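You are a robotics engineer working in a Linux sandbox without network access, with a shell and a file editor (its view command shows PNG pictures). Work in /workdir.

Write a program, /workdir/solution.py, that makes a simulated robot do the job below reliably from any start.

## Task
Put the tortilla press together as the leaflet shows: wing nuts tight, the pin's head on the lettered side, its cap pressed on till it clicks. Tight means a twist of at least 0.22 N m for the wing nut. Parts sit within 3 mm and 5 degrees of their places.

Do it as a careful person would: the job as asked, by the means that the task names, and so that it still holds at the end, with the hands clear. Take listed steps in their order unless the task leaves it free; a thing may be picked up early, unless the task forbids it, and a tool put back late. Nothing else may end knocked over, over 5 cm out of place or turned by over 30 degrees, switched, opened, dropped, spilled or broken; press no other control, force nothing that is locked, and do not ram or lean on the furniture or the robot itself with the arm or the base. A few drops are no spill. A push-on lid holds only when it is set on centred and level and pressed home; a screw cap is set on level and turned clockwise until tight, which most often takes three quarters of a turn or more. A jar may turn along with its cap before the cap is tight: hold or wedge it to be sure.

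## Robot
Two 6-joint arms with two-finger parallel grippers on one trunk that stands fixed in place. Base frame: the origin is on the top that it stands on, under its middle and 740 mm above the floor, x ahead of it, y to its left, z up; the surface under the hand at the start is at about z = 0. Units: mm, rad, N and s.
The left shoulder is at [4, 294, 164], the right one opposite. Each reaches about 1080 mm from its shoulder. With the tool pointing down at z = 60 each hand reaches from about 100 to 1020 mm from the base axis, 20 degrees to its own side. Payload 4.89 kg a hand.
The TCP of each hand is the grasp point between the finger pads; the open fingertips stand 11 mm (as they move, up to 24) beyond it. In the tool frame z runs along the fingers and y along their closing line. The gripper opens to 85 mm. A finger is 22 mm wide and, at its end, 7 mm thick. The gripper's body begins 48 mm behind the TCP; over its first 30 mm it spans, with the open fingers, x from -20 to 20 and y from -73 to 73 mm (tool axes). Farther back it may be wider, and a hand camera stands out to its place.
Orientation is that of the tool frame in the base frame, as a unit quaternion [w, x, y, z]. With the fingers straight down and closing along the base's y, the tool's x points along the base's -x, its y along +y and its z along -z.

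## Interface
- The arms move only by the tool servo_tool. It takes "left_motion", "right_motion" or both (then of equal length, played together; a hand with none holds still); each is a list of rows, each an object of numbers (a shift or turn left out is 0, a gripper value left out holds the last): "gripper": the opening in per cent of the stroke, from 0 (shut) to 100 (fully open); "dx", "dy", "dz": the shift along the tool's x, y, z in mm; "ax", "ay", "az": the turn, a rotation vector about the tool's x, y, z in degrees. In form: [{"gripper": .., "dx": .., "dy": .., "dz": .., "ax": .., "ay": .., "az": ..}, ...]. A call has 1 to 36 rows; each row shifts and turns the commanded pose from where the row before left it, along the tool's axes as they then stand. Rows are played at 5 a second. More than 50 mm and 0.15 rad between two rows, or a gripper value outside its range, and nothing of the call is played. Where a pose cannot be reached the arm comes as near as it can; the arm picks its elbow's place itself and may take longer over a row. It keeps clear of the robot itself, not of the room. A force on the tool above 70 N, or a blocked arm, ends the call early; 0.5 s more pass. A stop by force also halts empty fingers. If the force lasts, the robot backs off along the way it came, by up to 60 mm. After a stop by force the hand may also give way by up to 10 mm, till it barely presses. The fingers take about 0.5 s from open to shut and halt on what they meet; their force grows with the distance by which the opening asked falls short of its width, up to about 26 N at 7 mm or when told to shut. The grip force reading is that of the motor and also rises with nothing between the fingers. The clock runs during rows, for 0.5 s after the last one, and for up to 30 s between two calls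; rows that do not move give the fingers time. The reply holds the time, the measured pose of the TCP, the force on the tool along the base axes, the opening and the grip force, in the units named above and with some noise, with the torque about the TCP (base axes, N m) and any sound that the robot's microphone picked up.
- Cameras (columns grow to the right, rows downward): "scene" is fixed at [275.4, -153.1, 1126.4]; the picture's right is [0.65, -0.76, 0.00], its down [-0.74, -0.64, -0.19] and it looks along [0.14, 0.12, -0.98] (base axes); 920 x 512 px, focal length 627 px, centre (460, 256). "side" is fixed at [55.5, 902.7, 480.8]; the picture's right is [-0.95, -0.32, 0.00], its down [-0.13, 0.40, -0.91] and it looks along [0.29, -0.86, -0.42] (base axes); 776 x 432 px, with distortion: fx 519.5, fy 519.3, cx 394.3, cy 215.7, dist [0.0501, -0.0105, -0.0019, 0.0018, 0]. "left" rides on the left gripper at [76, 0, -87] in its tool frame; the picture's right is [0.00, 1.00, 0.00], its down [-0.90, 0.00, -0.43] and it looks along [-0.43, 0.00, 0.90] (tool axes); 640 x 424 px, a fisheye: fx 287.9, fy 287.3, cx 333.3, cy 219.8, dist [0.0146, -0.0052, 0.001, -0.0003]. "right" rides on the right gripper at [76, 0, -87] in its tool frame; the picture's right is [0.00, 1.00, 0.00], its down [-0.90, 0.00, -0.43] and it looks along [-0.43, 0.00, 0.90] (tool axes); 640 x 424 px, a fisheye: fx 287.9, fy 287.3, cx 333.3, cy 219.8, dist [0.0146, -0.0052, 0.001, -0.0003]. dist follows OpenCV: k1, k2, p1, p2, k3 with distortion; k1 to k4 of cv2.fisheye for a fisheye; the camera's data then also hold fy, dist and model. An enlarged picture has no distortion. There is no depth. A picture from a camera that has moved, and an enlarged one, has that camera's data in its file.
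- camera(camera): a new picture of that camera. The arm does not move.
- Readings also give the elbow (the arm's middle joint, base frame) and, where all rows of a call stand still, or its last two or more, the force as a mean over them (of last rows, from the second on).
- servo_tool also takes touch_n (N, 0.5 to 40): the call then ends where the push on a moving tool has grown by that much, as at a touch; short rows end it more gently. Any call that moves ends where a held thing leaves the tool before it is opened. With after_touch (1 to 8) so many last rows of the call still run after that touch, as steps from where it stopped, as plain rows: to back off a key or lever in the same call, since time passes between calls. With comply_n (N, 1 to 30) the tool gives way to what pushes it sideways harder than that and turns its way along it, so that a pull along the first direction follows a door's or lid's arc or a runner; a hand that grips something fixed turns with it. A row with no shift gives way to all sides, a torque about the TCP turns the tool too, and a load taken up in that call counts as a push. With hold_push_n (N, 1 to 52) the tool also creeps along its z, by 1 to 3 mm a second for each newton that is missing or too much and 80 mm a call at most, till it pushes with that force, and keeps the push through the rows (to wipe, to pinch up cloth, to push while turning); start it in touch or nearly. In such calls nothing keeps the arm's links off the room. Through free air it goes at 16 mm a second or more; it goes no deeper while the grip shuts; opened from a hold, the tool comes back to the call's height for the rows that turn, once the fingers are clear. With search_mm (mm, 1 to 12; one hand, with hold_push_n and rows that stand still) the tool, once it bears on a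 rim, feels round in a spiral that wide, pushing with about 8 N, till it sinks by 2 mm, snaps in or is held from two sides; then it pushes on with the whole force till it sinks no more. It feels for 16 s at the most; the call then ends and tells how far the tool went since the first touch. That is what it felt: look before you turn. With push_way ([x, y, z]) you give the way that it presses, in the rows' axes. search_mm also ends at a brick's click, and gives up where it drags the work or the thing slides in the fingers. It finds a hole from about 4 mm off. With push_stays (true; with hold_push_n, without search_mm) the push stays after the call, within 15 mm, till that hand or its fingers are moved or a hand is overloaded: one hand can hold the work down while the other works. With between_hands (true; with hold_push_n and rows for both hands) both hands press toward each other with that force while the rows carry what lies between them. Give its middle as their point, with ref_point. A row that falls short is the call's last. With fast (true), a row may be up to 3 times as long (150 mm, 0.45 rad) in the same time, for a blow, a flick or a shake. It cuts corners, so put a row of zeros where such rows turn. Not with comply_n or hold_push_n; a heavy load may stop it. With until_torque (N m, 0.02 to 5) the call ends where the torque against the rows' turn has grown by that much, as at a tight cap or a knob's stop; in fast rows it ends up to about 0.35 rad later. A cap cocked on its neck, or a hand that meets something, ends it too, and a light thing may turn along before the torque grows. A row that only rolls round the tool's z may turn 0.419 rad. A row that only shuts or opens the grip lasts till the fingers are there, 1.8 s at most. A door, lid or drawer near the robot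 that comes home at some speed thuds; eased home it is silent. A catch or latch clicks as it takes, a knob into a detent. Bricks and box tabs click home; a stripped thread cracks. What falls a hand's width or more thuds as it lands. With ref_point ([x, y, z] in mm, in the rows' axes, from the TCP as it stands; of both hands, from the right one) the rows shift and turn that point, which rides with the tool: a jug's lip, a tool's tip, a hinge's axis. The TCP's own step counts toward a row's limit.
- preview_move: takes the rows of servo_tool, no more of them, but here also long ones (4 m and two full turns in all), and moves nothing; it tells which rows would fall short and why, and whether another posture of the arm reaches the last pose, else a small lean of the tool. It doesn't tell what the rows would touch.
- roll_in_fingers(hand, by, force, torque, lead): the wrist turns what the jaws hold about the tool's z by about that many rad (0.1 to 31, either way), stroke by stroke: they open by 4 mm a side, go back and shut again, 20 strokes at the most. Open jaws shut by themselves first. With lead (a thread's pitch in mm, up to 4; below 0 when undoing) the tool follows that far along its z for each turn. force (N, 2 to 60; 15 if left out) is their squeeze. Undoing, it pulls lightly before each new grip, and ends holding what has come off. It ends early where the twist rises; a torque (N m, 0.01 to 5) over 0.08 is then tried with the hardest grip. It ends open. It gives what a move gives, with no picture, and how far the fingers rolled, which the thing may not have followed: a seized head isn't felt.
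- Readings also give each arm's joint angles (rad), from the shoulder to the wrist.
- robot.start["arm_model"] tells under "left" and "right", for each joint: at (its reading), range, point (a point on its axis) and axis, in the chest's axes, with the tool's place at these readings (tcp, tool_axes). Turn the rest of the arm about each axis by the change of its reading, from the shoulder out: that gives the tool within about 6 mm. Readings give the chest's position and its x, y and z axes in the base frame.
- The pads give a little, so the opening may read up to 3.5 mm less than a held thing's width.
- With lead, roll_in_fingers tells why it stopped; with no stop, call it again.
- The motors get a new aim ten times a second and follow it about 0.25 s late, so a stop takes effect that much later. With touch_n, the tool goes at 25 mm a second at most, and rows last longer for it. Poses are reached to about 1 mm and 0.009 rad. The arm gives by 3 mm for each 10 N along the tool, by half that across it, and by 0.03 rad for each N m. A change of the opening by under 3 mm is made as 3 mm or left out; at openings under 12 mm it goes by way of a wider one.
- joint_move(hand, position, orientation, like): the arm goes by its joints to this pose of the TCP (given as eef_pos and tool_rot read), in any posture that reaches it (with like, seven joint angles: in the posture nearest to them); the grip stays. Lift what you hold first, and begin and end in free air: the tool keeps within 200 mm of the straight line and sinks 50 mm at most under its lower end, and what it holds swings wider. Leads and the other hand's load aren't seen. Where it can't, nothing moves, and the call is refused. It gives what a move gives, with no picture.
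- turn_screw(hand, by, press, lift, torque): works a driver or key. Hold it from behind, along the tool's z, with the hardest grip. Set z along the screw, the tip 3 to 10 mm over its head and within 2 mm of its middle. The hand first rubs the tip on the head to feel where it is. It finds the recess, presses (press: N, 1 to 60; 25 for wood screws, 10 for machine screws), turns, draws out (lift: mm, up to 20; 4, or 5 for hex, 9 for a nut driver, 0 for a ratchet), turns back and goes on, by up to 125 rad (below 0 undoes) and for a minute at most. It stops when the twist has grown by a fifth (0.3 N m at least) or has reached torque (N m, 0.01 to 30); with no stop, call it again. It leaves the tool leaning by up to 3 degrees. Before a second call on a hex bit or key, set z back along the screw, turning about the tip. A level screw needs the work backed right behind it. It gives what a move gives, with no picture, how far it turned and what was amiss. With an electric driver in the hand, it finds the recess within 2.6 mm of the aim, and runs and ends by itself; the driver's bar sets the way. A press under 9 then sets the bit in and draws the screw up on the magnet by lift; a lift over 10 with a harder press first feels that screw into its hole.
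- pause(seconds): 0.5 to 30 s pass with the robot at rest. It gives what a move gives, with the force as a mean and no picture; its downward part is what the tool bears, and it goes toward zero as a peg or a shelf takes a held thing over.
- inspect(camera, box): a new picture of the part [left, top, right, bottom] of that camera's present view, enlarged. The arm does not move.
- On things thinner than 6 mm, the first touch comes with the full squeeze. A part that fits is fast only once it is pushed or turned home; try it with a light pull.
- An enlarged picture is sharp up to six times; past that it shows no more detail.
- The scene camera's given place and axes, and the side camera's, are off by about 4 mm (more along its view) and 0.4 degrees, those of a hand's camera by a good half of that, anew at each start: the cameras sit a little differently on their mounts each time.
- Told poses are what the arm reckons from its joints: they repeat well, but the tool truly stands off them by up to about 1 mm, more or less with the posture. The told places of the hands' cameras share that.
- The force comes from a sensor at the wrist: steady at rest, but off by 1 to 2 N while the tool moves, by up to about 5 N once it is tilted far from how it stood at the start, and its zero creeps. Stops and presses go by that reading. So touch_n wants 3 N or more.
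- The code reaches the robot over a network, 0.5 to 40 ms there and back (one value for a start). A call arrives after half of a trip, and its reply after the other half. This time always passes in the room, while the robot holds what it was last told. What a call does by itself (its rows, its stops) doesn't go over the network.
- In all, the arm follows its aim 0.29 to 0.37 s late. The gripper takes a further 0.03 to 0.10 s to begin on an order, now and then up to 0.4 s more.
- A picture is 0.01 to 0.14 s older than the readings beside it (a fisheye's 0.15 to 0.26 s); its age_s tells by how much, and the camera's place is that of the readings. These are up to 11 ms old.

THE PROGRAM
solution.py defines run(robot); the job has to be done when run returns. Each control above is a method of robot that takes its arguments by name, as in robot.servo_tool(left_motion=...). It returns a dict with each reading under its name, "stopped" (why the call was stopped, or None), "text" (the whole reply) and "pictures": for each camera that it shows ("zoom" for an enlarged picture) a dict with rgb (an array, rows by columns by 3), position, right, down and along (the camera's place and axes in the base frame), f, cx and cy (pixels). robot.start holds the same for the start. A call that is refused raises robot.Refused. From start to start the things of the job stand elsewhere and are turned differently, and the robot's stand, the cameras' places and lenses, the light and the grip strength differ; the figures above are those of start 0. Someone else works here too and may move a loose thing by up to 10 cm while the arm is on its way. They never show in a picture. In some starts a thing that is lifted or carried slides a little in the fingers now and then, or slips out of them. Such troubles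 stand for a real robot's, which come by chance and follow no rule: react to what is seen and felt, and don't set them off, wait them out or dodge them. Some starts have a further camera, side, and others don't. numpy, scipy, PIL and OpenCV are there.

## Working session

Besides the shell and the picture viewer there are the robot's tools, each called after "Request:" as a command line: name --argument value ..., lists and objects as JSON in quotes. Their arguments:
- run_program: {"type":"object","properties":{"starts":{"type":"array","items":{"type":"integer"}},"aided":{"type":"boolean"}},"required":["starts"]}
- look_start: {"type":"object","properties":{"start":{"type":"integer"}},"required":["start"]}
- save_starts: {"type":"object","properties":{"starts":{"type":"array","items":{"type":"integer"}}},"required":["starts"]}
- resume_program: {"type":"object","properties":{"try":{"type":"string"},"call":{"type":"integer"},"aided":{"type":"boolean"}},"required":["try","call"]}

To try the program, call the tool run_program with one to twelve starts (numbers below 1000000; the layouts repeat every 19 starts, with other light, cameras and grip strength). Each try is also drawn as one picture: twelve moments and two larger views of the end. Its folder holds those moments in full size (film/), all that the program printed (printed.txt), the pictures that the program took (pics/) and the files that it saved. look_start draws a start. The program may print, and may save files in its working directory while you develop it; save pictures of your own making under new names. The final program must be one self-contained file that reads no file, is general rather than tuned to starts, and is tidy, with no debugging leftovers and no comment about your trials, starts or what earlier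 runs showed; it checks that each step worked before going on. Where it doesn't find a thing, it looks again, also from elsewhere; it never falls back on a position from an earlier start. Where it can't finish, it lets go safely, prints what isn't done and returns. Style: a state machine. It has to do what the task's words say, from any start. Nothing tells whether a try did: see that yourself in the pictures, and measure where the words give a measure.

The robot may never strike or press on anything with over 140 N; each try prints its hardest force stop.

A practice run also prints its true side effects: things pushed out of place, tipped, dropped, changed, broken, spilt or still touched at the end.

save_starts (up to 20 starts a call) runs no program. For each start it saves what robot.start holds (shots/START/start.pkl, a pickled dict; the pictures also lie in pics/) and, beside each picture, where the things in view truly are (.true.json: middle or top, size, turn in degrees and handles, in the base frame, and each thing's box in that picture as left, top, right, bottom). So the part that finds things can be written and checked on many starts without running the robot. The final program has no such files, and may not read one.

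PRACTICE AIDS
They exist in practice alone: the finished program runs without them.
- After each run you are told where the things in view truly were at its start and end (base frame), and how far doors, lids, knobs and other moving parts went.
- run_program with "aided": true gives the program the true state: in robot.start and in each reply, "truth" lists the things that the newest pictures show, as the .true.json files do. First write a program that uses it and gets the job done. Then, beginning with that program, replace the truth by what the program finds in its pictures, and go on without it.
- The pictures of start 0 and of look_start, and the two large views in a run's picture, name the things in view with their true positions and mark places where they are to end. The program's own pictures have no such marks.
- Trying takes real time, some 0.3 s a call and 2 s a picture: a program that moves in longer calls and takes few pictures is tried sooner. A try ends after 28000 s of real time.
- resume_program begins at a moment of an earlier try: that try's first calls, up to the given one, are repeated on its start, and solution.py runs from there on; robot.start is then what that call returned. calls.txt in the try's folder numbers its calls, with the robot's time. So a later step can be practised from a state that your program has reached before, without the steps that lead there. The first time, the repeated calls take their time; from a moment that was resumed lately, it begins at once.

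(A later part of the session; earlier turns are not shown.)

Request:
run_program --starts '[1026,1027,1028,1029,1031,1038,1039,1041,1042,1044]' --aided true

```text
start 1026: the program ran to its end; ended at 988 s after 388 calls; force stops 0; side effects: none; picture: runs/038_start1026/film.png
truly, at the start (base frame, mm): press base middle [386.0, 58.0, 56.0], turned -91.0 degrees; top plate middle [398.0, 358.0, 38.0], turned -93.0 degrees; press lever middle [248.0, 334.0, 22.0], turned -89.0 degrees; lever pin middle [379.0, -308.0, 21.0], turned -86.0 degrees; bearing block middle [246.0, -227.0, 22.0], turned 107.0 degrees; washer middle [380.0, -182.0, 19.0], turned 4.0 degrees; bearing block middle [479.0, -267.0, 22.0], turned 74.0 degrees; washer middle [384.0, -242.0, 19.0], turned 4.0 degrees; pin cap middle [374.0, -402.0, 9.0], turned -112.0 degrees; wing nut middle [279.0, -132.0, 10.0], turned -170.0 degrees; wing nut middle [192.0, -144.0, 10.0], turned 58.0 degrees; press leaflet middle [628.0, 52.0, 133.0], turned -89.0 degrees; fittings board middle [364.0, -244.0, 11.0], turned -86.0 degrees
truly, at the end (base frame, mm): press base middle [386.0, 58.0, 56.0], turned -91.0 degrees; top plate middle [385.0, 49.0, 52.0], turned -90.0 degrees; press lever middle [248.0, 334.0, 22.0], turned -89.0 degrees; lever pin middle [379.0, -308.0, 21.0], turned -86.0 degrees; bearing block middle [328.0, -63.0, 36.0], turned -91.0 degrees; washer middle [444.0, -115.0, 1.0], turned -138.0 degrees; bearing block middle [441.0, -64.0, 36.0], turned -91.0 degrees; washer middle [440.0, -77.0, 49.0], turned 92.0 degrees; pin cap middle [374.0, -402.0, 9.0], turned -112.0 degrees; wing nut middle [279.0, -132.0, 10.0], turned -170.0 degrees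; wing nut middle [192.0, -144.0, 10.0], turned 58.0 degrees; plate board middle [387.0, 373.0, 5.0], turned -89.0 degrees
setback INJECT washer 0.5 [ 421. -126.  115.]
setback: the washer slipped out of the fingers
setback: no way to take the washer
setback: no way to take the washer
setback: no way to take the washer
setback: no way to take the washer
setback: no way to take the washer
setback: no way to take the washer
setback: no way to take the washer
setback: no way to take the washer
setback: no way to take the washer
setback: no way to take the washer
setback: no way to take the washer
setback: no way to take the washer
not done: the washer on the lettered side
not done: the wing nut on the plain side
not done: the wing nut on the lettered side
not done: the lever
not done: the lever pin
not done: the pin cap
end t 987.9 calls 388

start 1027: the program ran to its end; ended at 1302 s after 639 calls; force stops 0; side effects: none; picture: runs/038_start1027/film.png
truly, at the start (base frame, mm): press base middle [350.0, 34.0, 56.0], turned 175.0 degrees; top plate middle [431.0, 416.0, 38.0], turned -89.0 degrees; press lever middle [261.0, 358.0, 22.0], turned -78.0 degrees; lever pin middle [389.0, -305.0, 21.0], turned -90.0 degrees; bearing block middle [299.0, -243.0, 22.0], turned -25.0 degrees; washer middle [398.0, -180.0, 19.0], turned 0.0 degrees; bearing block middle [212.0, -200.0, 12.0], turned 147.0 degrees; washer middle [398.0, -240.0, 19.0], turned 0.0 degrees; pin cap middle [427.0, -112.0, 10.0], turned -177.0 degrees; wing nut middle [532.0, -235.0, 10.0], turned 102.0 degrees; wing nut middle [446.0, -343.0, 20.0], turned -179.0 degrees; press leaflet middle [631.0, 93.0, 133.0], turned -90.0 degrees; fittings board middle [378.0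, -240.0, 11.0], turned -90.0 degrees
truly, at the end (base frame, mm): press base middle [349.0, 33.0, 56.0], turned 175.0 degrees; top plate middle [340.0, 34.0, 52.0], turned 176.0 degrees; press lever middle [358.0, 32.0, 92.0], turned 175.0 degrees; lever pin middle [477.0, 24.0, 91.0], turned 175.0 degrees; bearing block middle [233.0, 99.0, 36.0], turned 176.0 degrees; washer middle [211.0, -12.0, 49.0], turned -27.0 degrees; bearing block middle [225.0, -13.0, 36.0], turned 175.0 degrees; washer middle [220.0, 99.0, 49.0], turned 49.0 degrees; pin cap middle [473.0, -18.0, 91.0], turned -5.0 degrees; wing nut middle [211.0, -12.0, 60.0], turned 169.0 degrees; wing nut middle [220.0, 99.0, 60.0], turned 31.0 degrees; plate board middle [391.0, 415.0, 5.0], turned -89.0 degrees
setback INJECT plate 0.8 [342.  35. 164.]
setback: the plate slipped out of the fingers
setback: the block slipped out of the fingers
setback INJECT nut 0.4 [ 413. -216.  129.]
setback: the nut slipped out of the fingers
setback: the fingers did not close on the nut
end t 1302.1 calls 639

start 1028: the program ran to its end; ended at 1231 s after 583 calls; force stops 0; side effects: none; picture: runs/038_start1028/film.png
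truly, at the start (base frame, mm): press base middle [371.0, 70.0, 56.0], turned -95.0 degrees; top plate middle [429.0, 396.0, 38.0], turned -89.0 degrees; press lever middle [215.0, 462.0, 19.0], turned -114.0 degrees; lever pin middle [383.0, -309.0, 21.0], turned -86.0 degrees; bearing block middle [431.0, -132.0, 22.0], turned 91.0 degrees; washer middle [382.0, -184.0, 19.0], turned 4.0 degrees; bearing block middle [541.0, -325.0, 12.0], turned -45.0 degrees; washer middle [387.0, -244.0, 19.0], turned 4.0 degrees; pin cap middle [531.0, -263.0, 9.0], turned 71.0 degrees; wing nut middle [236.0, -69.0, 10.0], turned 102.0 degrees; wing nut middle [240.0, -357.0, 11.0], turned 6.0 degrees; press leaflet middle [631.0, 74.0, 133.0], turned -89.0 degrees; fittings board middle [367.0, -245.0, 11.0], turned -86.0 degrees; plate board middle [389.0, 395.0, 5.0], turned -89.0 degrees
truly, at the end (base frame, mm): press base middle [371.0, 69.0, 56.0], turned -96.0 degrees; top plate middle [371.0, 60.0, 52.0], turned -95.0 degrees; press lever middle [373.0, 78.0, 92.0], turned -96.0 degrees; lever pin middle [382.0, 197.0, 91.0], turned -96.0 degrees; bearing block middle [305.0, -46.0, 36.0], turned -95.0 degrees; washer middle [415.0, -69.0, 49.0], turned 75.0 degrees; bearing block middle [415.0, -56.0, 36.0], turned -96.0 degrees; washer middle [303.0, -59.0, 49.0], turned 88.0 degrees; pin cap middle [425.0, 193.0, 91.0], turned 84.0 degrees; wing nut middle [414.0, -69.0, 60.0], turned 77.0 degrees; wing nut middle [303.0, -59.0, 60.0], turned 109.0 degrees; plate board middle [389.0, 395.0, 5.0], turned -89.0 degrees
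setback INJECT lever 0.5 [477. 347. 275.]
setback: the lever slipped out of the fingers
setback INJECT cap 0.8 [507. 132. 177.]
setback: the cap slipped out of the fingers
end t 1230.8 calls 583

start 1029: the program ran to its end; ended at 1014 s after 485 calls; force stops 0; side effects: none; picture: runs/038_start1029/film.png
truly, at the start (base frame, mm): press base middle [398.0, -29.0, 56.0], turned -90.0 degrees; top plate middle [418.0, 307.0, 38.0], turned -89.0 degrees; press lever middle [253.0, 381.0, 22.0], turned 81.0 degrees; lever pin middle [356.0, -408.0, 21.0], turned -88.0 degrees; bearing block middle [279.0, -500.0, 12.0], turned 110.0 degrees; washer middle [361.0, -283.0, 19.0], turned 2.0 degrees; bearing block middle [235.0, -182.0, 12.0], turned 9.0 degrees; washer middle [363.0, -343.0, 19.0], turned 2.0 degrees; pin cap middle [388.0, -495.0, 10.0], turned -153.0 degrees; wing nut middle [366.0, -504.0, 10.0], turned -16.0 degrees; wing nut middle [275.0, -375.0, 20.0], turned -103.0 degrees; press leaflet middle [618.0, -16.0, 133.0], turned -89.0 degrees; fittings board middle [343.0, -343.0, 11.0], turned -88.0 degrees
truly, at the end (base frame, mm): press base middle [398.0, -29.0, 56.0], turned -90.0 degrees; top plate middle [397.0, -38.0, 52.0], turned -90.0 degrees; press lever middle [253.0, 381.0, 22.0], turned 81.0 degrees; lever pin middle [356.0, -408.0, 21.0], turned -88.0 degrees; bearing block middle [454.0, -149.0, 36.0], turned -90.0 degrees; washer middle [361.0, -283.0, 19.0], turned 2.0 degrees; bearing block middle [385.0, -131.0, 54.0], turned 180.0 degrees; washer middle [363.0, -343.0, 19.0], turned 2.0 degrees; pin cap middle [388.0, -495.0, 10.0], turned -153.0 degrees; wing nut middle [366.0, -504.0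, 10.0], turned -16.0 degrees; wing nut middle [275.0, -375.0, 20.0], turned -103.0 degrees; fittings board middle [343.0, -343.0, 11.0], turned -88.0 degrees
setback INJECT block 0.8 [ 448. -151.  183.]
setback: the block slipped out of the fingers
setback: no way to take the block
setback: a close look does not show the block
setback: neither hand has a sight of the block
setback: the block was not found
setback: a close look does not show the block
setback: a close look does not show the block
setback: the block was not found
setback: a close look does not show the block
setback: neither hand has a sight of the block
setback: the block was not found
setback: a close look does not show the block
setback: a close look does not show the block
setback: a close look does not show the block
setback: a close look does not show the block
setback: a close look does not show the block
not done: the bearing block on the lettered side
not done: the washer on the plain side
not done: the washer on the lettered side
not done: the wing nut on the plain side
not done: the wing nut on the lettered side
not done: the lever
not done: the lever pin
not done: the pin cap
end t 1013.8 calls 485

start 1031: the program ran to its end; ended at 747 s after 365 calls; force stops 0; side effects: none; picture: runs/038_start1031/film.png
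truly, at the start (base frame, mm): press base middle [363.0, 63.0, 56.0], turned -90.0 degrees; top plate middle [427.0, 376.0, 38.0], turned -89.0 degrees; press lever middle [277.0, 374.0, 22.0], turned -89.0 degrees; lever pin middle [393.0, -314.0, 21.0], turned -86.0 degrees; bearing block middle [478.0, -368.0, 18.0], turned -45.0 degrees; washer middle [393.0, -189.0, 19.0], turned 4.0 degrees; bearing block middle [520.0, -246.0, 12.0], turned 72.0 degrees; washer middle [397.0, -249.0, 19.0], turned 4.0 degrees; pin cap middle [462.0, -169.0, 19.0], turned 106.0 degrees; wing nut middle [188.0, -71.0, 10.0], turned 106.0 degrees; wing nut middle [237.0, -166.0, 12.0], turned 16.0 degrees; press leaflet middle [626.0, 52.0, 133.0], turned -90.0 degrees; plate board middle [387.0, 375.0, 5.0], turned -89.0 degrees; fittings board middle [377.0, -250.0, 11.0], turned -86.0 degrees
truly, at the end (base frame, mm): press base middle [363.0, 63.0, 56.0], turned -90.0 degrees; top plate middle [363.0, 53.0, 52.0], turned -90.0 degrees; press lever middle [277.0, 374.0, 22.0], turned -89.0 degrees; lever pin middle [393.0, -314.0, 21.0], turned -86.0 degrees; bearing block middle [420.0, -58.0, 36.0], turned -89.0 degrees; washer middle [393.0, -189.0, 19.0], turned 4.0 degrees; bearing block middle [310.0, -128.0, 18.0], turned 99.0 degrees; washer middle [397.0, -248.0, 19.0], turned 4.0 degrees; pin cap middle [437.0, -207.0, 19.0], turned 98.0 degrees; wing nut middle [188.0, -71.0, 10.0], turned 106.0 degrees; wing nut middle [237.0, -166.0, 12.0], turned 16.0 degrees; plate board middle [387.0, 375.0, 5.0], turned -89.0 degrees
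setback INJECT block 0.9 [328. -66. 113.]
setback: the block slipped out of the fingers
setback: the block was not found
setback: no way to take the block
setback: the bearing block on the lettered side does not go in
setback: no way to take the block
setback: no way to take the block
setback: no way to take the block
setback: no way to take the block
setback: no way to take the block
setback: no way to take the block
setback: no way to take the block
setback: no way to take the block
not done: the bearing block on the lettered side
not done: the washer on the plain side
not done: the washer on the lettered side
not done: the wing nut on the plain side
not done: the wing nut on the lettered side
not done: the lever
not done: the lever pin
not done: the pin cap
end t 746.6 calls 365

start 1038: the program ran to its end; ended at 1340 s after 667 calls; force stops 0; side effects: none; picture: runs/038_start1038/film.png
truly, at the start (base frame, mm): press base middle [313.0, 5.0, 56.0], turned -94.0 degrees; top plate middle [367.0, 340.0, 38.0], turned -89.0 degrees; press lever middle [221.0, 425.0, 22.0], turned -79.0 degrees; lever pin middle [340.0, -355.0, 21.0], turned -90.0 degrees; bearing block middle [500.0, -368.0, 12.0], turned -50.0 degrees; washer middle [348.0, -230.0, 19.0], turned 0.0 degrees; bearing block middle [437.0, -378.0, 22.0], turned -101.0 degrees; washer middle [348.0, -290.0, 19.0], turned 0.0 degrees; pin cap middle [422.0, -324.0, 19.0], turned 160.0 degrees; wing nut middle [218.0, -291.0, 20.0], turned -68.0 degrees; wing nut middle [377.0, -416.0, 10.0], turned -128.0 degrees; press leaflet middle [567.0, 17.0, 133.0], turned -89.0 degrees; fittings board middle [328.0, -290.0, 11.0], turned -90.0 degrees; plate board middle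 [327.0, 339.0, 5.0], turned -89.0 degrees
truly, at the end (base frame, mm): press base middle [318.0, 5.0, 56.0], turned -96.0 degrees; top plate middle [317.0, -4.0, 52.0], turned -96.0 degrees; press lever middle [318.0, 14.0, 92.0], turned -97.0 degrees; lever pin middle [330.0, 132.0, 91.0], turned -96.0 degrees; bearing block middle [249.0, -109.0, 36.0], turned -96.0 degrees; washer middle [359.0, -135.0, 49.0], turned 46.0 degrees; bearing block middle [361.0, -122.0, 36.0], turned -96.0 degrees; washer middle [248.0, -122.0, 49.0], turned 83.0 degrees; pin cap middle [373.0, 128.0, 91.0], turned 84.0 degrees; wing nut middle [247.0, -122.0, 60.0], turned 8.0 degrees; wing nut middle [359.0, -135.0, 60.0], turned -106.0 degrees
setback INJECT plate 0.92 [313.  -4. 102.]
setback: the plate slipped out of the fingers
setback: the nut slipped out of the fingers
setback: the nut slipped out of the fingers
setback INJECT cap 0.35 [ 466. -228.  100.]
setback: the cap slipped out of the fingers
end t 1340.2 calls 667

start 1039: the program ran to its end; ended at 2005 s after 1029 calls; force stops 0; side effects: none; picture: runs/038_start1039/film.png
truly, at the start (base frame, mm): press base middle [370.0, 52.0, 56.0], turned -94.0 degrees; top plate middle [428.0, 388.0, 38.0], turned -91.0 degrees; press lever middle [278.0, 390.0, 22.0], turned -91.0 degrees; lever pin middle [377.0, -306.0, 21.0], turned -88.0 degrees; bearing block middle [512.0, -309.0, 17.0], turned -169.0 degrees; washer middle [382.0, -180.0, 19.0], turned 2.0 degrees; bearing block middle [332.0, -379.0, 17.0], turned 74.0 degrees; washer middle [384.0, -240.0, 19.0], turned 2.0 degrees; pin cap middle [277.0, -245.0, 19.0], turned -21.0 degrees; wing nut middle [455.0, -369.0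, 10.0], turned -69.0 degrees; wing nut middle [463.0, -169.0, 20.0], turned -104.0 degrees; press leaflet middle [618.0, 59.0, 133.0], turned -91.0 degrees; fittings board middle [364.0, -241.0, 11.0], turned -88.0 degrees
truly, at the end (base frame, mm): press base middle [369.0, 52.0, 56.0], turned -94.0 degrees; top plate middle [368.0, 42.0, 52.0], turned -94.0 degrees; press lever middle [398.0, 40.0, 92.0], turned -81.0 degrees; lever pin middle [377.0, -306.0, 21.0], turned -88.0 degrees; bearing block middle [418.0, -72.0, 36.0], turned -93.0 degrees; washer middle [416.0, -86.0, 49.0], turned 52.0 degrees; bearing block middle [306.0, -66.0, 36.0], turned -94.0 degrees; washer middle [305.0, -78.0, 49.0], turned 3.0 degrees; pin cap middle [277.0, -245.0, 19.0], turned -21.0 degrees; wing nut middle [416.0, -86.0, 60.0], turned 20.0 degrees; wing nut middle [305.0, -78.0, 60.0], turned 133.0 degrees; plate board middle [388.0, 388.0, 5.0], turned -91.0 degrees
setback: the base is not where it was seen
setback: the plate is no longer where it was seen
setback: the plate is no longer where it was seen
setback: the top plate is not at its place
setback: the plate is no longer where it was seen
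setback: the plate is no longer where it was seen
setback: no way to take the plate
setback: the base is not where it was seen
setback: the plate is no longer where it was seen
setback: the plate is no longer where it was seen
setback INJECT nut 0.6 [ 395. -118.  126.]
setback: the nut slipped out of the fingers
setback: the lever is no longer where it was seen
setback INJECT lever 0.95 [371.  65. 188.]
setback: the lever slipped out of the fingers
setback: a close look does not show the lever
setback: neither hand has a sight of the lever
setback: neither hand has a sight of the lever
setback: the left hand has no sight of a thing
setback: a close look does not show the lever
setback: the left hand has no sight of a thing
setback: neither hand has a sight of the lever
setback: a close look does not show the lever
setback: the lever was not found
setback: neither hand has a sight of the lever
not done: the lever
not done: the lever pin
not done: the pin cap
end t 2005.0 calls 1029

start 1041: the program ran to its end; ended at 1758 s after 762 calls; force stops 0; side effects: none; picture: runs/038_start1041/film.png
truly, at the start (base frame, mm): press base middle [343.0, -4.0, 56.0], turned -89.0 degrees; top plate middle [379.0, 353.0, 38.0], turned -89.0 degrees; press lever middle [209.0, 417.0, 22.0], turned -81.0 degrees; lever pin middle [336.0, -359.0, 21.0], turned -87.0 degrees; bearing block middle [201.0, -25.0, 12.0], turned 94.0 degrees; washer middle [338.0, -233.0, 19.0], turned 3.0 degrees; bearing block middle [186.0, -283.0, 18.0], turned 136.0 degrees; washer middle [341.0, -293.0, 19.0], turned 3.0 degrees; pin cap middle [181.0, -99.0, 9.0], turned -30.0 degrees; wing nut middle [213.0, -372.0, 20.0], turned -25.0 degrees; wing nut middle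 [368.0, -417.0, 11.0], turned -88.0 degrees; press leaflet middle [581.0, 31.0, 133.0], turned -89.0 degrees; fittings board middle [321.0, -294.0, 11.0], turned -87.0 degrees; plate board middle [339.0, 352.0, 5.0], turned -89.0 degrees
truly, at the end (base frame, mm): press base middle [342.0, -6.0, 56.0], turned -89.0 degrees; top plate middle [342.0, -15.0, 52.0], turned -89.0 degrees; press lever middle [343.0, 3.0, 92.0], turned -89.0 degrees; lever pin middle [339.0, 122.0, 91.0], turned -89.0 degrees; bearing block middle [289.0, -127.0, 36.0], turned -89.0 degrees; washer middle [401.0, -139.0, 49.0], turned 77.0 degrees; bearing block middle [400.0, -126.0, 36.0], turned -89.0 degrees; washer middle [289.0, -140.0, 49.0], turned 94.0 degrees; pin cap middle [382.0, 123.0, 91.0], turned 91.0 degrees; wing nut middle [289.0, -141.0, 60.0], turned 87.0 degrees; wing nut middle [401.0, -139.0, 60.0], turned -2.0 degrees; plate board middle [339.0, 352.0, 5.0], turned -89.0 degrees
setback INJECT plate 0.45 [415. 224. 219.]
setback: the plate slipped out of the fingers
setback: the plate was not found
setback: the plate was not found
setback: the plate was not found
setback: the plate was not found
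setback: the plate was not found
setback: the plate was not found
setback: the plate was not found
setback: the plate was not found
setback: the plate was not found
setback: a close look does not show the nut
setback INJECT nut 0.85 [ 308. -147.  111.]
setback: the nut slipped out of the fingers
setback: the wing nut on the lettered side is not at its place
end t 1758.1 calls 762

start 1042: the program ran to its end; ended at 1572 s after 725 calls; force stops 0; side effects: none; picture: runs/038_start1042/film.png
truly, at the start (base frame, mm): press base middle [378.0, 50.0, 56.0], turned -90.0 degrees; top plate middle [428.0, 376.0, 38.0], turned -90.0 degrees; press lever middle [229.0, 218.0, 12.0], turned -89.0 degrees; lever pin middle [390.0, -305.0, 21.0], turned -90.0 degrees; bearing block middle [528.0, -304.0, 12.0], turned 100.0 degrees; washer middle [398.0, -180.0, 19.0], turned 0.0 degrees; bearing block middle [221.0, -278.0, 12.0], turned 59.0 degrees; washer middle [398.0, -240.0, 19.0], turned 0.0 degrees; pin cap middle [253.0, -120.0, 13.0], turned 130.0 degrees; wing nut middle [310.0, -404.0, 10.0], turned 51.0 degrees; wing nut middle [224.0, -53.0, 10.0], turned -77.0 degrees; press leaflet middle [623.0, 50.0, 133.0], turned -90.0 degrees; fittings board middle [378.0, -240.0, 11.0], turned -90.0 degrees; plate board middle [388.0, 375.0, 5.0], turned -90.0 degrees
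truly, at the end (base frame, mm): press base middle [376.0, 47.0, 56.0], turned -90.0 degrees; top plate middle [375.0, 38.0, 52.0], turned -90.0 degrees; press lever middle [377.0, 56.0, 92.0], turned -91.0 degrees; lever pin middle [375.0, 175.0, 91.0], turned 90.0 degrees; bearing block middle [319.0, -73.0, 36.0], turned -91.0 degrees; washer middle [431.0, -87.0, 49.0], turned 67.0 degrees; bearing block middle [431.0, -74.0, 36.0], turned -90.0 degrees; washer middle [319.0, -86.0, 49.0], turned 77.0 degrees; pin cap middle [418.0, 175.0, 91.0], turned 90.0 degrees; wing nut middle [319.0, -86.0, 60.0], turned 11.0 degrees; wing nut middle [431.0, -87.0, 60.0], turned 175.0 degrees; plate board middle [388.0, 375.0, 5.0], turned -90.0 degrees
setback INJECT lever 0.7 [345. 101. 170.]
setback: the lever slipped out of the fingers
setback: neither hand has a sight of the lever
setback: a close look does not show the lever
setback: a close look does not show the lever
setback: neither hand has a sight of the lever
setback INJECT pin 0.8 [291. 176. 152.]
setback: the pin slipped out of the fingers
end t 1571.6 calls 725

start 1044: the program ran to its end; ended at 1085 s after 441 calls; force stops 0; side effects: none; picture: runs/038_start1044/film.png
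truly, at the start (base frame, mm): press base middle [395.0, 61.0, 56.0], turned -88.0 degrees; top plate middle [429.0, 413.0, 38.0], turned -6.0 degrees; press lever middle [214.0, 162.0, 12.0], turned -92.0 degrees; lever pin middle [390.0, -305.0, 21.0], turned -90.0 degrees; bearing block middle [230.0, -216.0, 12.0], turned 91.0 degrees; washer middle [398.0, -180.0, 19.0], turned 0.0 degrees; bearing block middle [496.0, -256.0, 22.0], turned 14.0 degrees; washer middle [398.0, -240.0, 19.0], turned 0.0 degrees; pin cap middle [460.0, -383.0, 9.0], turned 177.0 degrees; wing nut middle [244.0, -88.0, 10.0], turned 83.0 degrees; wing nut middle [210.0, -152.0, 10.0], turned 103.0 degrees; press leaflet middle [627.0, 56.0, 133.0], turned -92.0 degrees; fittings board middle [378.0, -240.0, 11.0], turned -90.0 degrees
truly, at the end (base frame, mm): press base middle [395.0, 61.0, 56.0], turned -88.0 degrees; top plate middle [396.0, 51.0, 52.0], turned -88.0 degrees; press lever middle [214.0, 162.0, 12.0], turned -92.0 degrees; lever pin middle [389.0, -305.0, 21.0], turned -90.0 degrees; bearing block middle [343.0, -62.0, 36.0], turned -88.0 degrees; washer middle [455.0, -72.0, 49.0], turned 37.0 degrees; bearing block middle [454.0, -59.0, 36.0], turned -88.0 degrees; washer middle [278.0, -30.0, 1.0], turned -57.0 degrees; pin cap middle [460.0, -383.0, 9.0], turned 177.0 degrees; wing nut middle [493.0, 350.0, 20.0], turned -179.0 degrees; wing nut middle [210.0, -152.0, 10.0], turned 103.0 degrees
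setback INJECT block 0.4 [ 290. -167.  111.]
setback: the block slipped out of the fingers
setback INJECT washer 0.85 [343. -76. 155.]
setback: the washer slipped out of the fingers
setback: no way to take the washer
setback: no way to take the washer
setback: no way to take the washer
setback: no way to take the washer
setback: no way to take the washer
setback: no way to take the washer
setback: no way to take the washer
setback: no way to take the washer
setback: no way to take the washer
setback: no way to take the washer
setback: no way to take the washer
not done: the washer on the lettered side
not done: the wing nut on the plain side
not done: the wing nut on the lettered side
not done: the lever
not done: the lever pin
not done: the pin cap
end t 1085.3 calls 441
```

```bash
cd /workdir; ls runs/038_start1026 runs/038_start1026/film; for s in 1026 1044; do echo == $s; grep -n -A14 'INJECT washer' runs/038_start$s/trace.txt | cut -c1-260; done; python3 - <<'EOF'
import cv2,glob,numpy as np
ims=[]
for s in (1026,1044,1029,1031,1039):
    f=sorted(glob.glob(f'/workdir/runs/038_start{s}/film/*'))
    print(s,[x.split('/')[-1] for x in f][-4:])
EOF
```

```text
runs/038_start1026:
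calls.txt
film
film.png
log.pkl
pics
printed.txt
solution.py
trace.txt

runs/038_start1026/film:
00_0s.png
01_23s.png
02_72s.png
03_105s.png
04_141s.png
05_177s.png
06_233s.png
07_290s.png
08_362s.png
09_575s.png
10_804s.png
11_988s.png
== 1026
82:setback INJECT washer 0.5 [ 421. -126.  115.]
83-setback: the washer slipped out of the fingers
84-recover call 155 t=280 cpu=41 mem=301 
85-survey call 155 t=280 cpu=41 mem=301 
86-    base [387, 58, 57]; plate board [388, 373, 5]; fittings board [364, -244, 11]; leaflet [632, 17, 133]; lever [250, 334, 22]; washer [384, -243, 19]; pin [380, -309, 21]; nut [192, -144, 9]; nut [280, -131, 8]; cap [375, -404, 2]; washer [444, -115, 3]
87-choose call 167 t=296 cpu=43 mem=333 
88-inspect call 167 t=296 cpu=43 mem=333 washer on the plain side
89-   grounded washer -0.6
90-   examine washer q=0.92 moved [-0.4  0.5  0.5 -0.5 -7.2 -1.8] pics [170, 172] 
91-   grounded pin -0.3
92-   examine pin q=0.81 moved [ 0.9  0.7 -0.7  4.1 -1.5  6. ] pics [174, 176] 
93-make_plan call 176 t=309 cpu=45 mem=333 
94-   plan right staging=False w20 g0.0 take 1.0/0deg/o34 put 2.0/0deg
95-sight_place call 177 t=313 cpu=47 mem=333 
96-   locate_base base q=0.82 moved [ 0.2  0.1  0.2  0.  -0.   0. ] pics [179, 181] 
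== 1044
130:setback INJECT washer 0.85 [343. -76. 155.]
131-setback: the washer slipped out of the fingers
132-recover call 237 t=399 cpu=52 mem=337 
133-survey call 237 t=399 cpu=52 mem=337 
134-    base [397, 60, 55]; plate board [399, 388, 5]; fittings board [378, -240, 11]; leaflet [631, 56, 132]; lever [217, 163, 12]; pin [390, -305, 21]; nut [245, -88, 10]; nut [210, -152, 10]; cap [463, -385, 4]; washer [279, -31, 0]
135-choose call 249 t=417 cpu=55 mem=339 
136-inspect call 249 t=417 cpu=55 mem=339 washer on the lettered side
137-   grounded washer -0.2
138-   examine washer q=0.95 moved [-1.1  0.8  1.1  2.7 -1.1 -1. ] pics [252, 254] 
139-make_plan call 254 t=428 cpu=55 mem=339 
140-   plan left staging=True w14 g0.0 take 2.8/9deg/o28 put 0.7/0deg
141-pick call 255 t=434 cpu=164 mem=339 
142-   confirm nut q=0.75 moved [-1.   0.4 -0.2  0.2 -0.  -1.3] pics [258] 
143-   [261] row 17 (left hand): the force on the tool changed by as muc 
144-   measure_hold nut q=0.76 moved [ 0.3  0.1  0.  -0.1  0.5  0.5] pics [264] 
1026 ['08_362s.png', '09_575s.png', '10_804s.png', '11_988s.png']
1044 ['08_466s.png', '09_613s.png', '10_955s.png', '11_1085s.png']
1029 ['08_589s.png', '09_810s.png', '10_900s.png', '11_1014s.png']
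1031 ['08_362s.png', '09_454s.png', '10_614s.png', '11_747s.png']
1039 ['08_1118s.png', '09_1413s.png', '10_1656s.png', '11_2005s.png']
```

```bash
cd /workdir; python3 - <<'EOF'
import cv2,glob,numpy as np
ims=[]
for s in (1026,1044,1029,1031,1039):
    im=cv2.imread(f'/workdir/runs/038_start{s}/film.png'); print(im.shape)
    f=sorted(glob.glob(f'/workdir/runs/038_start{s}/film/*'))[-1]; print(cv2.imread(f).shape)
EOF
sed -n 96,135p runs/038_start1026/trace.txt | cut -c1-200
```

```text
(1000, 1280, 3)
(400, 640, 3)
(1000, 1280, 3)
(400, 640, 3)
(1000, 1280, 3)
(400, 640, 3)
(1000, 1280, 3)
(400, 640, 3)
(1000, 1280, 3)
(400, 640, 3)
   locate_base base q=0.82 moved [ 0.2  0.1  0.2  0.  -0.   0. ] pics [179, 181] 
pick call 181 t=320 cpu=47 mem=333 
   confirm washer q=0.95 moved [ 0.1 -0.2  0.  -0.  -0.   0.6] pics [184] 
   measure_hold washer q=0.95 moved [-0.5  0.  -0.1  0.1 -0.   0. ] pics [190] 
align call 190 t=338 cpu=47 mem=333 
   measure_hold washer q=0.95 moved [-0.1 -0.  -0.1 -0.  -0.7  0. ] pics [192] 
   locate_base base q=0.85 moved [-0.  -0.  -0.7  0.   0.  -0.2] pics [179, 181, 193] 
insert call 193 t=342 cpu=48 mem=333 
   [196] row 11 (right hand): the force on the tool changed by as mu 
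short 3.6
let_go call 197 t=350 cpu=48 mem=333 
verify call 199 t=354 cpu=48 mem=333 
   locate_base base q=0.85 moved [-0.   0.1  0.1  0.  -0.  -0. ] pics [202, 204] 
   best_fit washer q=0.94 moved [ 0.6  0.3  0.2 -0.   0.8 -0.5] pics [202, 204] 
verify washer on the plain side 0.7 0.8 [0.59 0.32 0.17]
tick_off call 204 t=359 cpu=48 mem=333 
choose call 204 t=359 cpu=48 mem=333 
inspect call 204 t=359 cpu=48 mem=333 washer on the lettered side
   grounded washer -0.5
   examine washer q=0.95 moved [ 0.9  0.  -1.4 -5.8 -5.4 89.9] pics [206, 208] 
make_plan call 208 t=362 cpu=49 mem=333 
setback: no way to take the washer
recover call 209 t=367 cpu=166 mem=333 
survey call 209 t=367 cpu=166 mem=333 
    base [388, 58, 56]; plate board [388, 373, 5]; fittings board [364, -244, 12]; leaflet [632, 17, 133]; lever [250, 334, 22]; pin [380, -308, 21]; nut [192, -144, 9]; nut [280, -131, 8]; cap [375, 
choose call 220 t=412 cpu=169 mem=336 
inspect call 220 t=412 cpu=169 mem=336 washer on the lettered side
   grounded washer -1.1
   examine washer q=0.93 moved [-1.   1.   2.  -4.6 -4.8 -1.4] pics [223, 225] 
make_plan call 225 t=423 cpu=169 mem=336 
setback: no way to take the washer
recover call 226 t=427 cpu=290 mem=336 
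survey call 226 t=427 cpu=290 mem=336 
    base [388, 58, 56]; plate board [388, 373, 5]; fittings board [364, -244, 12]; leaflet [632, 17, 133]; lever [250, 334, 22]; pin [380, -308, 21]; nut [192, -144, 9]; nut [280, -131, 8]; cap [375, 
choose call 236 t=470 cpu=292 mem=336 
inspect call 236 t=470 cpu=292 mem=336 washer on the lettered side
   grounded washer -0.0
   examine washer q=0.96 moved [ -0.6   1.    0.7   0.9 -12.7 -48.8] pics [238, 240] 
make_plan call 240 t=479 cpu=293 mem=336 
setback: no way to take the washer
```

View /workdir/runs/038_start1029/film.png

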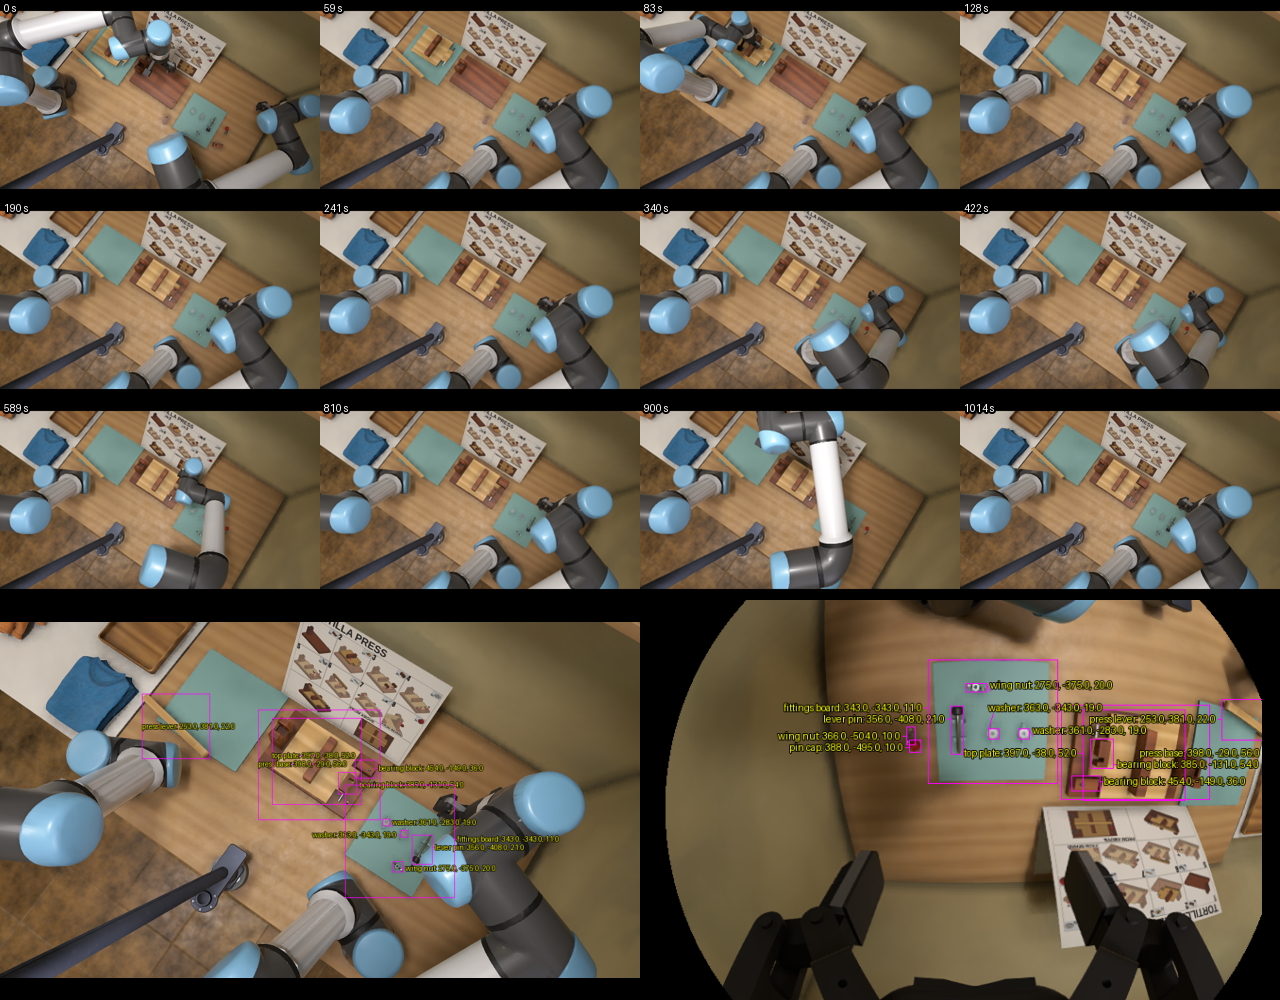

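```bash
cd /workdir; f(){ grep -vE '^(recover|choose|   grounded)' | sed -E 's/ cpu=[0-9]+ mem=[0-9]+//; s/(plate board|fittings board|leaflet|lever|pin|cap|nut|washer) \[[-0-9, ]+\];? ?//g' | cut -c1-150; }; grep -A60 'INJECT block' runs/038_start1029/trace.txt | f; echo =====; grep -A62 'INJECT block' runs/038_start1031/trace.txt | f
```

```text
setback INJECT block 0.8 [ 448. -151.  183.]
setback: the block slipped out of the fingers
survey call 100 t=166 
    base [397, -29, 56]; block [280, -500, 13]; block [450, -144, 41]
inspect call 112 t=183 bearing block on the plain side
   examine block q=0.95 moved [ 0.9  1.3 -0.8  5.8 -0.8 -0.6] pics [115, 117] 
make_plan call 117 t=195 
   plan right staging=True w24 g0.6 take 1.9/15deg/o38 put 0.8/15deg
pick call 118 t=199 
   confirm block q=0.97 moved [-0.3  0.3 -0.   0.  -0.1  0. ] pics [121] 
   measure_hold block q=0.91 moved [-0.1 -0.1 -0.2 -0.2 -0.5  0.3] pics [128] 
stage call 128 t=219 
   [130] row 20 (right hand): the force on the tool changed by as mu 
inspect call 133 t=232 bearing block on the plain side
   examine block q=0.97 moved [ 0.2  0.1  0.1  0.2  0.6 -0.4] pics [136, 138] 
make_plan call 138 t=237 
   plan right staging=True w24 g0.0 take 0.6/0deg/o38 put 0.6/0deg
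pick call 139 t=241 
   confirm block q=0.98 moved [-0.  -0.1 -0.   0.  -0.   0. ] pics [142] 
   measure_hold block q=0.96 moved [ 0.  -0.   0.   0.1 -0.6  0. ] pics [148] 
stage call 148 t=262 
   [150] row 20 (right hand): the force on the tool changed by as mu 
inspect call 153 t=274 bearing block on the plain side
   examine block q=0.97 moved [-0.1  0.2  0.2  0.   0.7 -0.1] pics [156, 158] 
make_plan call 158 t=279 
   plan right staging=True w24 g0.0 take 0.6/0deg/o38 put 0.6/0deg
pick call 159 t=284 
   confirm block q=0.98 moved [-0.2  0.2 -0.1  0.  -0.   0.1] pics [162] 
   measure_hold block q=0.96 moved [-0.1  0.   0.   0.  -0.7 -0. ] pics [169] 
stage call 169 t=306 
   [171] row 20 (right hand): the force on the tool changed by as mu 
inspect call 174 t=318 bearing block on the plain side
   examine block q=0.98 moved [ 0.2 -0.3  0.1  0.2  0.9 -0.1] pics [177, 179] 
make_plan call 179 t=323 
   plan right staging=True w24 g0.0 take 0.6/0deg/o38 put 0.6/0deg
pick call 180 t=328 
   confirm block q=0.98 moved [ 0.1  0.3 -0.1  0.  -0.1  0. ] pics [183] 
   measure_hold block q=0.94 moved [-0.1 -0.  -0.   0.1 -0.1 -0.1] pics [189] 
stage call 189 t=348 
   [191] row 20 (right hand): the force on the tool changed by as mu 
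inspect call 194 t=359 bearing block on the plain side
   examine block q=0.97 moved [ 0.   0.   0.4  0.2 -0.2 -0.2] pics [197, 199] 
make_plan call 199 t=363 
   plan right staging=True w24 g0.0 take 0.6/0deg/o38 put 0.6/0deg
pick call 200 t=368 
   confirm block q=0.98 moved [ 0.  -0.1 -0.   0.  -0.   0.1] pics [203] 
   measure_hold block q=0.94 moved [-0.  -0.1 -0.1  0.2 -0.1  0.2] pics [209] 
stage call 209 t=388 
   [211] row 20 (right hand): the force on the tool changed by as mu 
=====
setback INJECT block 0.9 [328. -66. 113.]
setback: the block slipped out of the fingers
survey call 129 t=215 
    base [363, 63, 56]; 
setback: the block was not found
survey call 141 t=231 
    base [363, 63, 56]; block [314, -129, 16]
inspect call 153 t=260 bearing block on the lettered side
   examine block q=0.86 moved [ 0.  -2.2  1.3 -0.2 -0.3  1.1] pics [156, 158] 
make_plan call 158 t=270 
setback: no way to take the block
survey call 159 t=275 
    base [363, 63, 56]; block [314, -130, 18]
inspect call 169 t=304 bearing block on the lettered side
   examine block q=0.82 moved [   1.    -0.3    1.1   -0.8  127.7 -125.5] pics [171, 173] 
make_plan call 173 t=312 
   plan right staging=False w24 g0.0 take 1.2/15deg/o38 put 1.0/0deg
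sight_place call 174 t=317 
   locate_base base q=0.86 moved [-0.  -0.1 -0.5  0.   0.  -0. ] pics [176, 178] 
pick call 178 t=323 
   confirm block q=0.88 moved [-0.2  0.2  0.1  0.1  0.1  0.1] pics [181] 
   measure_hold block q=0.79 moved [-0.   0.1  0.1  0.4 -0.3  0.2] pics [187] 
align call 187 t=337 
   measure_hold block q=0.78 moved [ 0.   0.   0.   0.2 -0.4 -0.1] pics [189] 
   locate_base base q=0.89 moved [ 0.   0.   0.1  0.   0.  -0. ] pics [176, 178, 190] 
insert call 190 t=340 
   [193] row 4 (right hand): the force on the tool changed by as muc 
short 36.2
   [195] row 2 (right hand): it sank and bears again, or is held fro 
short after search 12.2
back_out call 195 t=352 
   locate_base base q=0.86 moved [-0.   0.1  0.3 -0.   0.  -0.2] pics [198, 200] 
align call 200 t=360 
   measure_hold block q=0.77 moved [ 0.1  0.1  0.2 -0.1  1.1 -0.5] pics [202] 
   locate_base base q=0.89 moved [ 0.  -0.  -0.2  0.  -0.  -0. ] pics [198, 200, 203] 
insert call 203 t=362 
   [210] row 5 (right hand): the force on the tool changed by as muc 
short 35.8
   [212] row 2 (right hand): it sank and bears again, or is held fro 
short after search 11.8
back_out call 212 t=382 
   locate_base base q=0.83 moved [ 0.  -0.2  0.4  0.  -0.  -0. ] pics [215, 217] 
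align call 217 t=390 
   measure_hold block q=0.74 moved [ 0.   0.   0.2  0.   1.1 -0.1] pics [219] 
   locate_base base q=0.87 moved [ 0.   0.1 -0.1  0.  -0.  -0. ] pics [215, 217, 220] 
insert call 220 t=392 
   [224] row 6 (right hand): the force on the tool changed by as muc 
short 35.4
   [226] row 2 (right hand): it sank and bears again, or is held fro 
short after search 10.8
back_out call 226 t=407 
setback: the bearing block on the lettered side does not go in
   [229] row 20 (right hand): the force on the tool changed by as mu 
survey call 232 t=423 
```

```bash
cd /workdir; f(){ grep -vE '^(recover|choose|   grounded)' | sed -E 's/ cpu=[0-9]+ mem=[0-9]+//; s/(plate board|fittings board|leaflet|lever|pin|cap|nut|washer|block) \[[-0-9, ]+\];? ?//g' | cut -c1-150; }; head -130 runs/038_start1039/trace.txt | f
```

```text
get_ready call 0 t=0 
survey call 17 t=16 
    base [371, 49, 56]; plate [425, 386, 39]; 
inspect call 27 t=29 top plate
   examine plate q=0.80 moved [ 1.1 -1.5  7.6  0.1  0.3 -0.2] pics [29, 31] 
make_plan call 31 t=57 
   plan left staging=False w24 g0.0 take 1.0/0deg/o38 put 0.8/0deg
sight_place call 32 t=60 
   locate_base base q=0.44 moved [ 0.8 -2.9 -0.3  0.  -0.  -0.9] pics [34, 36, 38, 40] 
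setback: the base is not where it was seen
survey call 40 t=71 
    base [371, 49, 56]; plate [424, 385, 47]; 
inspect call 52 t=90 top plate
   examine plate q=0.86 moved [-0.4  0.2  0.2 -0.2 -0.1  0. ] pics [54, 56] 
make_plan call 56 t=96 
   plan right staging=False w24 g0.0 take 2.4/0deg/o38 put 1.1/0deg
sight_place call 57 t=99 
   locate_base base q=0.85 moved [-2.9 -1.2  0.2  0.  -0.   0.2] pics [59, 61, 63, 65] 
pick call 65 t=108 
   confirm plate q=0.32 moved [-3.6 -1.9 -0.1 -0.5  0.3  0.5] pics [68, 69, 70] the plate is no longer where it was seen
setback: the plate is no longer where it was seen
survey call 72 t=118 
    base [370, 52, 56]; plate [424, 385, 47]; 
inspect call 85 t=139 top plate
   examine plate q=0.87 moved [ 0.2 -0.2  0.1  0.1  0.  -0. ] pics [87, 89] 
make_plan call 89 t=145 
   plan right staging=False w24 g0.0 take 2.4/0deg/o38 put 1.1/0deg
sight_place call 90 t=148 
   locate_base base q=0.83 moved [ 0.1  0.1  0.2  0.   0.  -0. ] pics [92, 94, 96, 98] 
pick call 98 t=157 
   confirm plate q=0.26 moved [-4.  -2.5 -0.1 -0.2  0.5  0.9] pics [101, 102, 103] the plate is no longer where it was seen
setback: the plate is no longer where it was seen
survey call 105 t=167 
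    base [370, 52, 57]; plate [424, 385, 47]; 
inspect call 117 t=185 top plate
   examine plate q=0.82 moved [-0.4 -0.   0.2 -0.2 -0.2 -0.2] pics [119, 121] 
make_plan call 121 t=191 
   plan left staging=False w24 g0.0 take 2.4/0deg/o38 put 1.8/0deg
sight_place call 122 t=194 
   locate_base base q=0.74 moved [-1.5  5.7  7.6  0.  -0.   1.3] pics [124, 126, 128, 130] 
pick call 130 t=208 
   confirm plate q=0.65 moved [-6.   6.8 -0.   0.3  0.5  0.2] pics [134, 135, 136] 
   measure_hold plate q=0.75 moved [-1.8  1.7 -0.3  0.5  0.5  0.4] pics [142, 143, 144] 
align call 144 t=234 
   measure_hold plate q=0.91 moved [-0.3  1.3 -0.3 -0.5 -0.3 -0.5] pics [147, 148, 149] 
   locate_base base q=0.61 moved [-0.1 -0.5  0.5  0.  -0.  -0.1] pics [124, 126, 128, 130, 150, 151] 
insert call 151 t=247 
short -0.2
let_go call 153 t=252 
verify call 155 t=257 
   locate_base base q=0.76 moved [ 0.3  0.6  0.9  0.  -0.   0.5] pics [158, 160, 162, 164] 
   best_fit plate q=0.75 moved [ 3.   1.2 -0.2  0.5 -0.1 -0.4] pics [158, 160, 162, 164] 
verify top plate 3.3 0.6 [ 3.07  0.61 -0.1 ]
   examine plate q=0.41 moved [-0.3  0.2 -1.   0.   0.3 -0.5] pics [166, 168] 
setback: the top plate is not at its place
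survey call 168 t=272 
    base [372, 53, 66]; plate [372, 43, 62]; 
inspect call 180 t=292 top plate
   examine plate q=0.77 moved [  3.1 -10.3  -1.2  -0.2  -0.   -0.5] pics [182, 184] 
make_plan call 184 t=301 
   plan right staging=False w24 g0.0 take 1.7/0deg/o38 put 1.8/0deg
sight_place call 185 t=305 
   locate_base base q=0.75 moved [ 0.6 -5.  -6.9  0.   0.  -1.7] pics [187, 189, 191, 193] 
pick call 193 t=317 
   confirm plate q=0.30 moved [-1.1  3.2  0.1 -0.1 -0.6  0.1] pics [196, 197, 198] the plate is no longer where it was seen
setback: the plate is no longer where it was seen
survey call 200 t=325 
    base [371, 52, 59]; plate [361, 41, 60]; 
inspect call 212 t=346 top plate
   examine plate q=0.76 moved [ 2.8  1.  -0.3 -0.   0.   0.1] pics [214, 216] 
make_plan call 216 t=355 
   plan right staging=False w24 g0.0 take 1.7/0deg/o38 put 1.7/0deg
sight_place call 217 t=359 
   locate_base base q=0.88 moved [ 0.  -1.3 -2.9  0.   0.  -0. ] pics [219, 221, 223, 225] 
pick call 225 t=371 
   confirm plate q=0.36 moved [-4.3  5.3 -0.1  0.   0.4 -0.1] pics [228, 229, 230] the plate is no longer where it was seen
setback: the plate is no longer where it was seen
survey call 232 t=379 
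    base [370, 52, 56]; plate [362, 38, 60]; 
inspect call 243 t=397 top plate
   examine plate q=0.78 moved [-0.2 -0.4  0.4  0.1  0.1 -0. ] pics [245, 247] 
make_plan call 247 t=404 
setback: no way to take the plate
survey call 248 t=408 
    base [370, 52, 56]; plate [362, 38, 61]; 
inspect call 259 t=423 top plate
   examine plate q=0.70 moved [-3.  -0.7 -0.1 -0.4 -0.  -0.1] pics [261, 263] 
make_plan call 263 t=432 
   plan left staging=False w24 g0.0 take 0.8/0deg/o38 put 0.8/0deg
sight_place call 264 t=436 
   locate_base base q=0.51 moved [ 4.4 -1.9  0.6  0.  -0.  -0.4] pics [266, 268, 270, 272] 
pick call 272 t=446 
   confirm plate q=0.85 moved [ 3.1  0.9  0.1  0.5 -0.2 -0. ] pics [275, 276, 277] 
   measure_hold plate q=0.72 moved [ 2.8 -0.2  0.1 -0.7 -0.6 -0.6] pics [283, 284, 285] 
align call 285 t=462 
   measure_hold plate q=0.77 moved [ 0.3  0.2  0.1  0.1  0.2 -0.1] pics [287, 288, 289] 
   locate_base base q=0.39 moved [-0.1 -0.3  2.6  0.   0.  -0.1] pics [266, 268, 270, 272, 290, 291] 
setback: the base is not where it was seen
   [293] row 18 (left hand): the force on the tool changed by as muc 
survey call 296 t=479 
    base [368, 48, 57]; plate [362, 38, 62]; 
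inspect call 309 t=499 top plate
   examine plate q=0.71 moved [ 0.6  0.3 -1.3  1.   0.4  0.4] pics [311, 313] 
make_plan call 313 t=506 
   plan right staging=False w24 g0.0 take 1.1/0deg/o38 put 1.1/0deg
sight_place call 314 t=510 
   locate_base base q=0.81 moved [-3.9  2.4 -0.  -0.   0.   0.4] pics [316, 318, 320, 322] 
pick call 322 t=519 
   confirm plate q=0.34 moved [-4.5 -1.9 -0.  -0.3  0.2  0.7] pics [325, 326, 327] the plate is no longer where it was seen
setback: the plate is no longer where it was seen
survey call 329 t=527 
    base [370, 52, 57]; plate [362, 37, 60]; 
```

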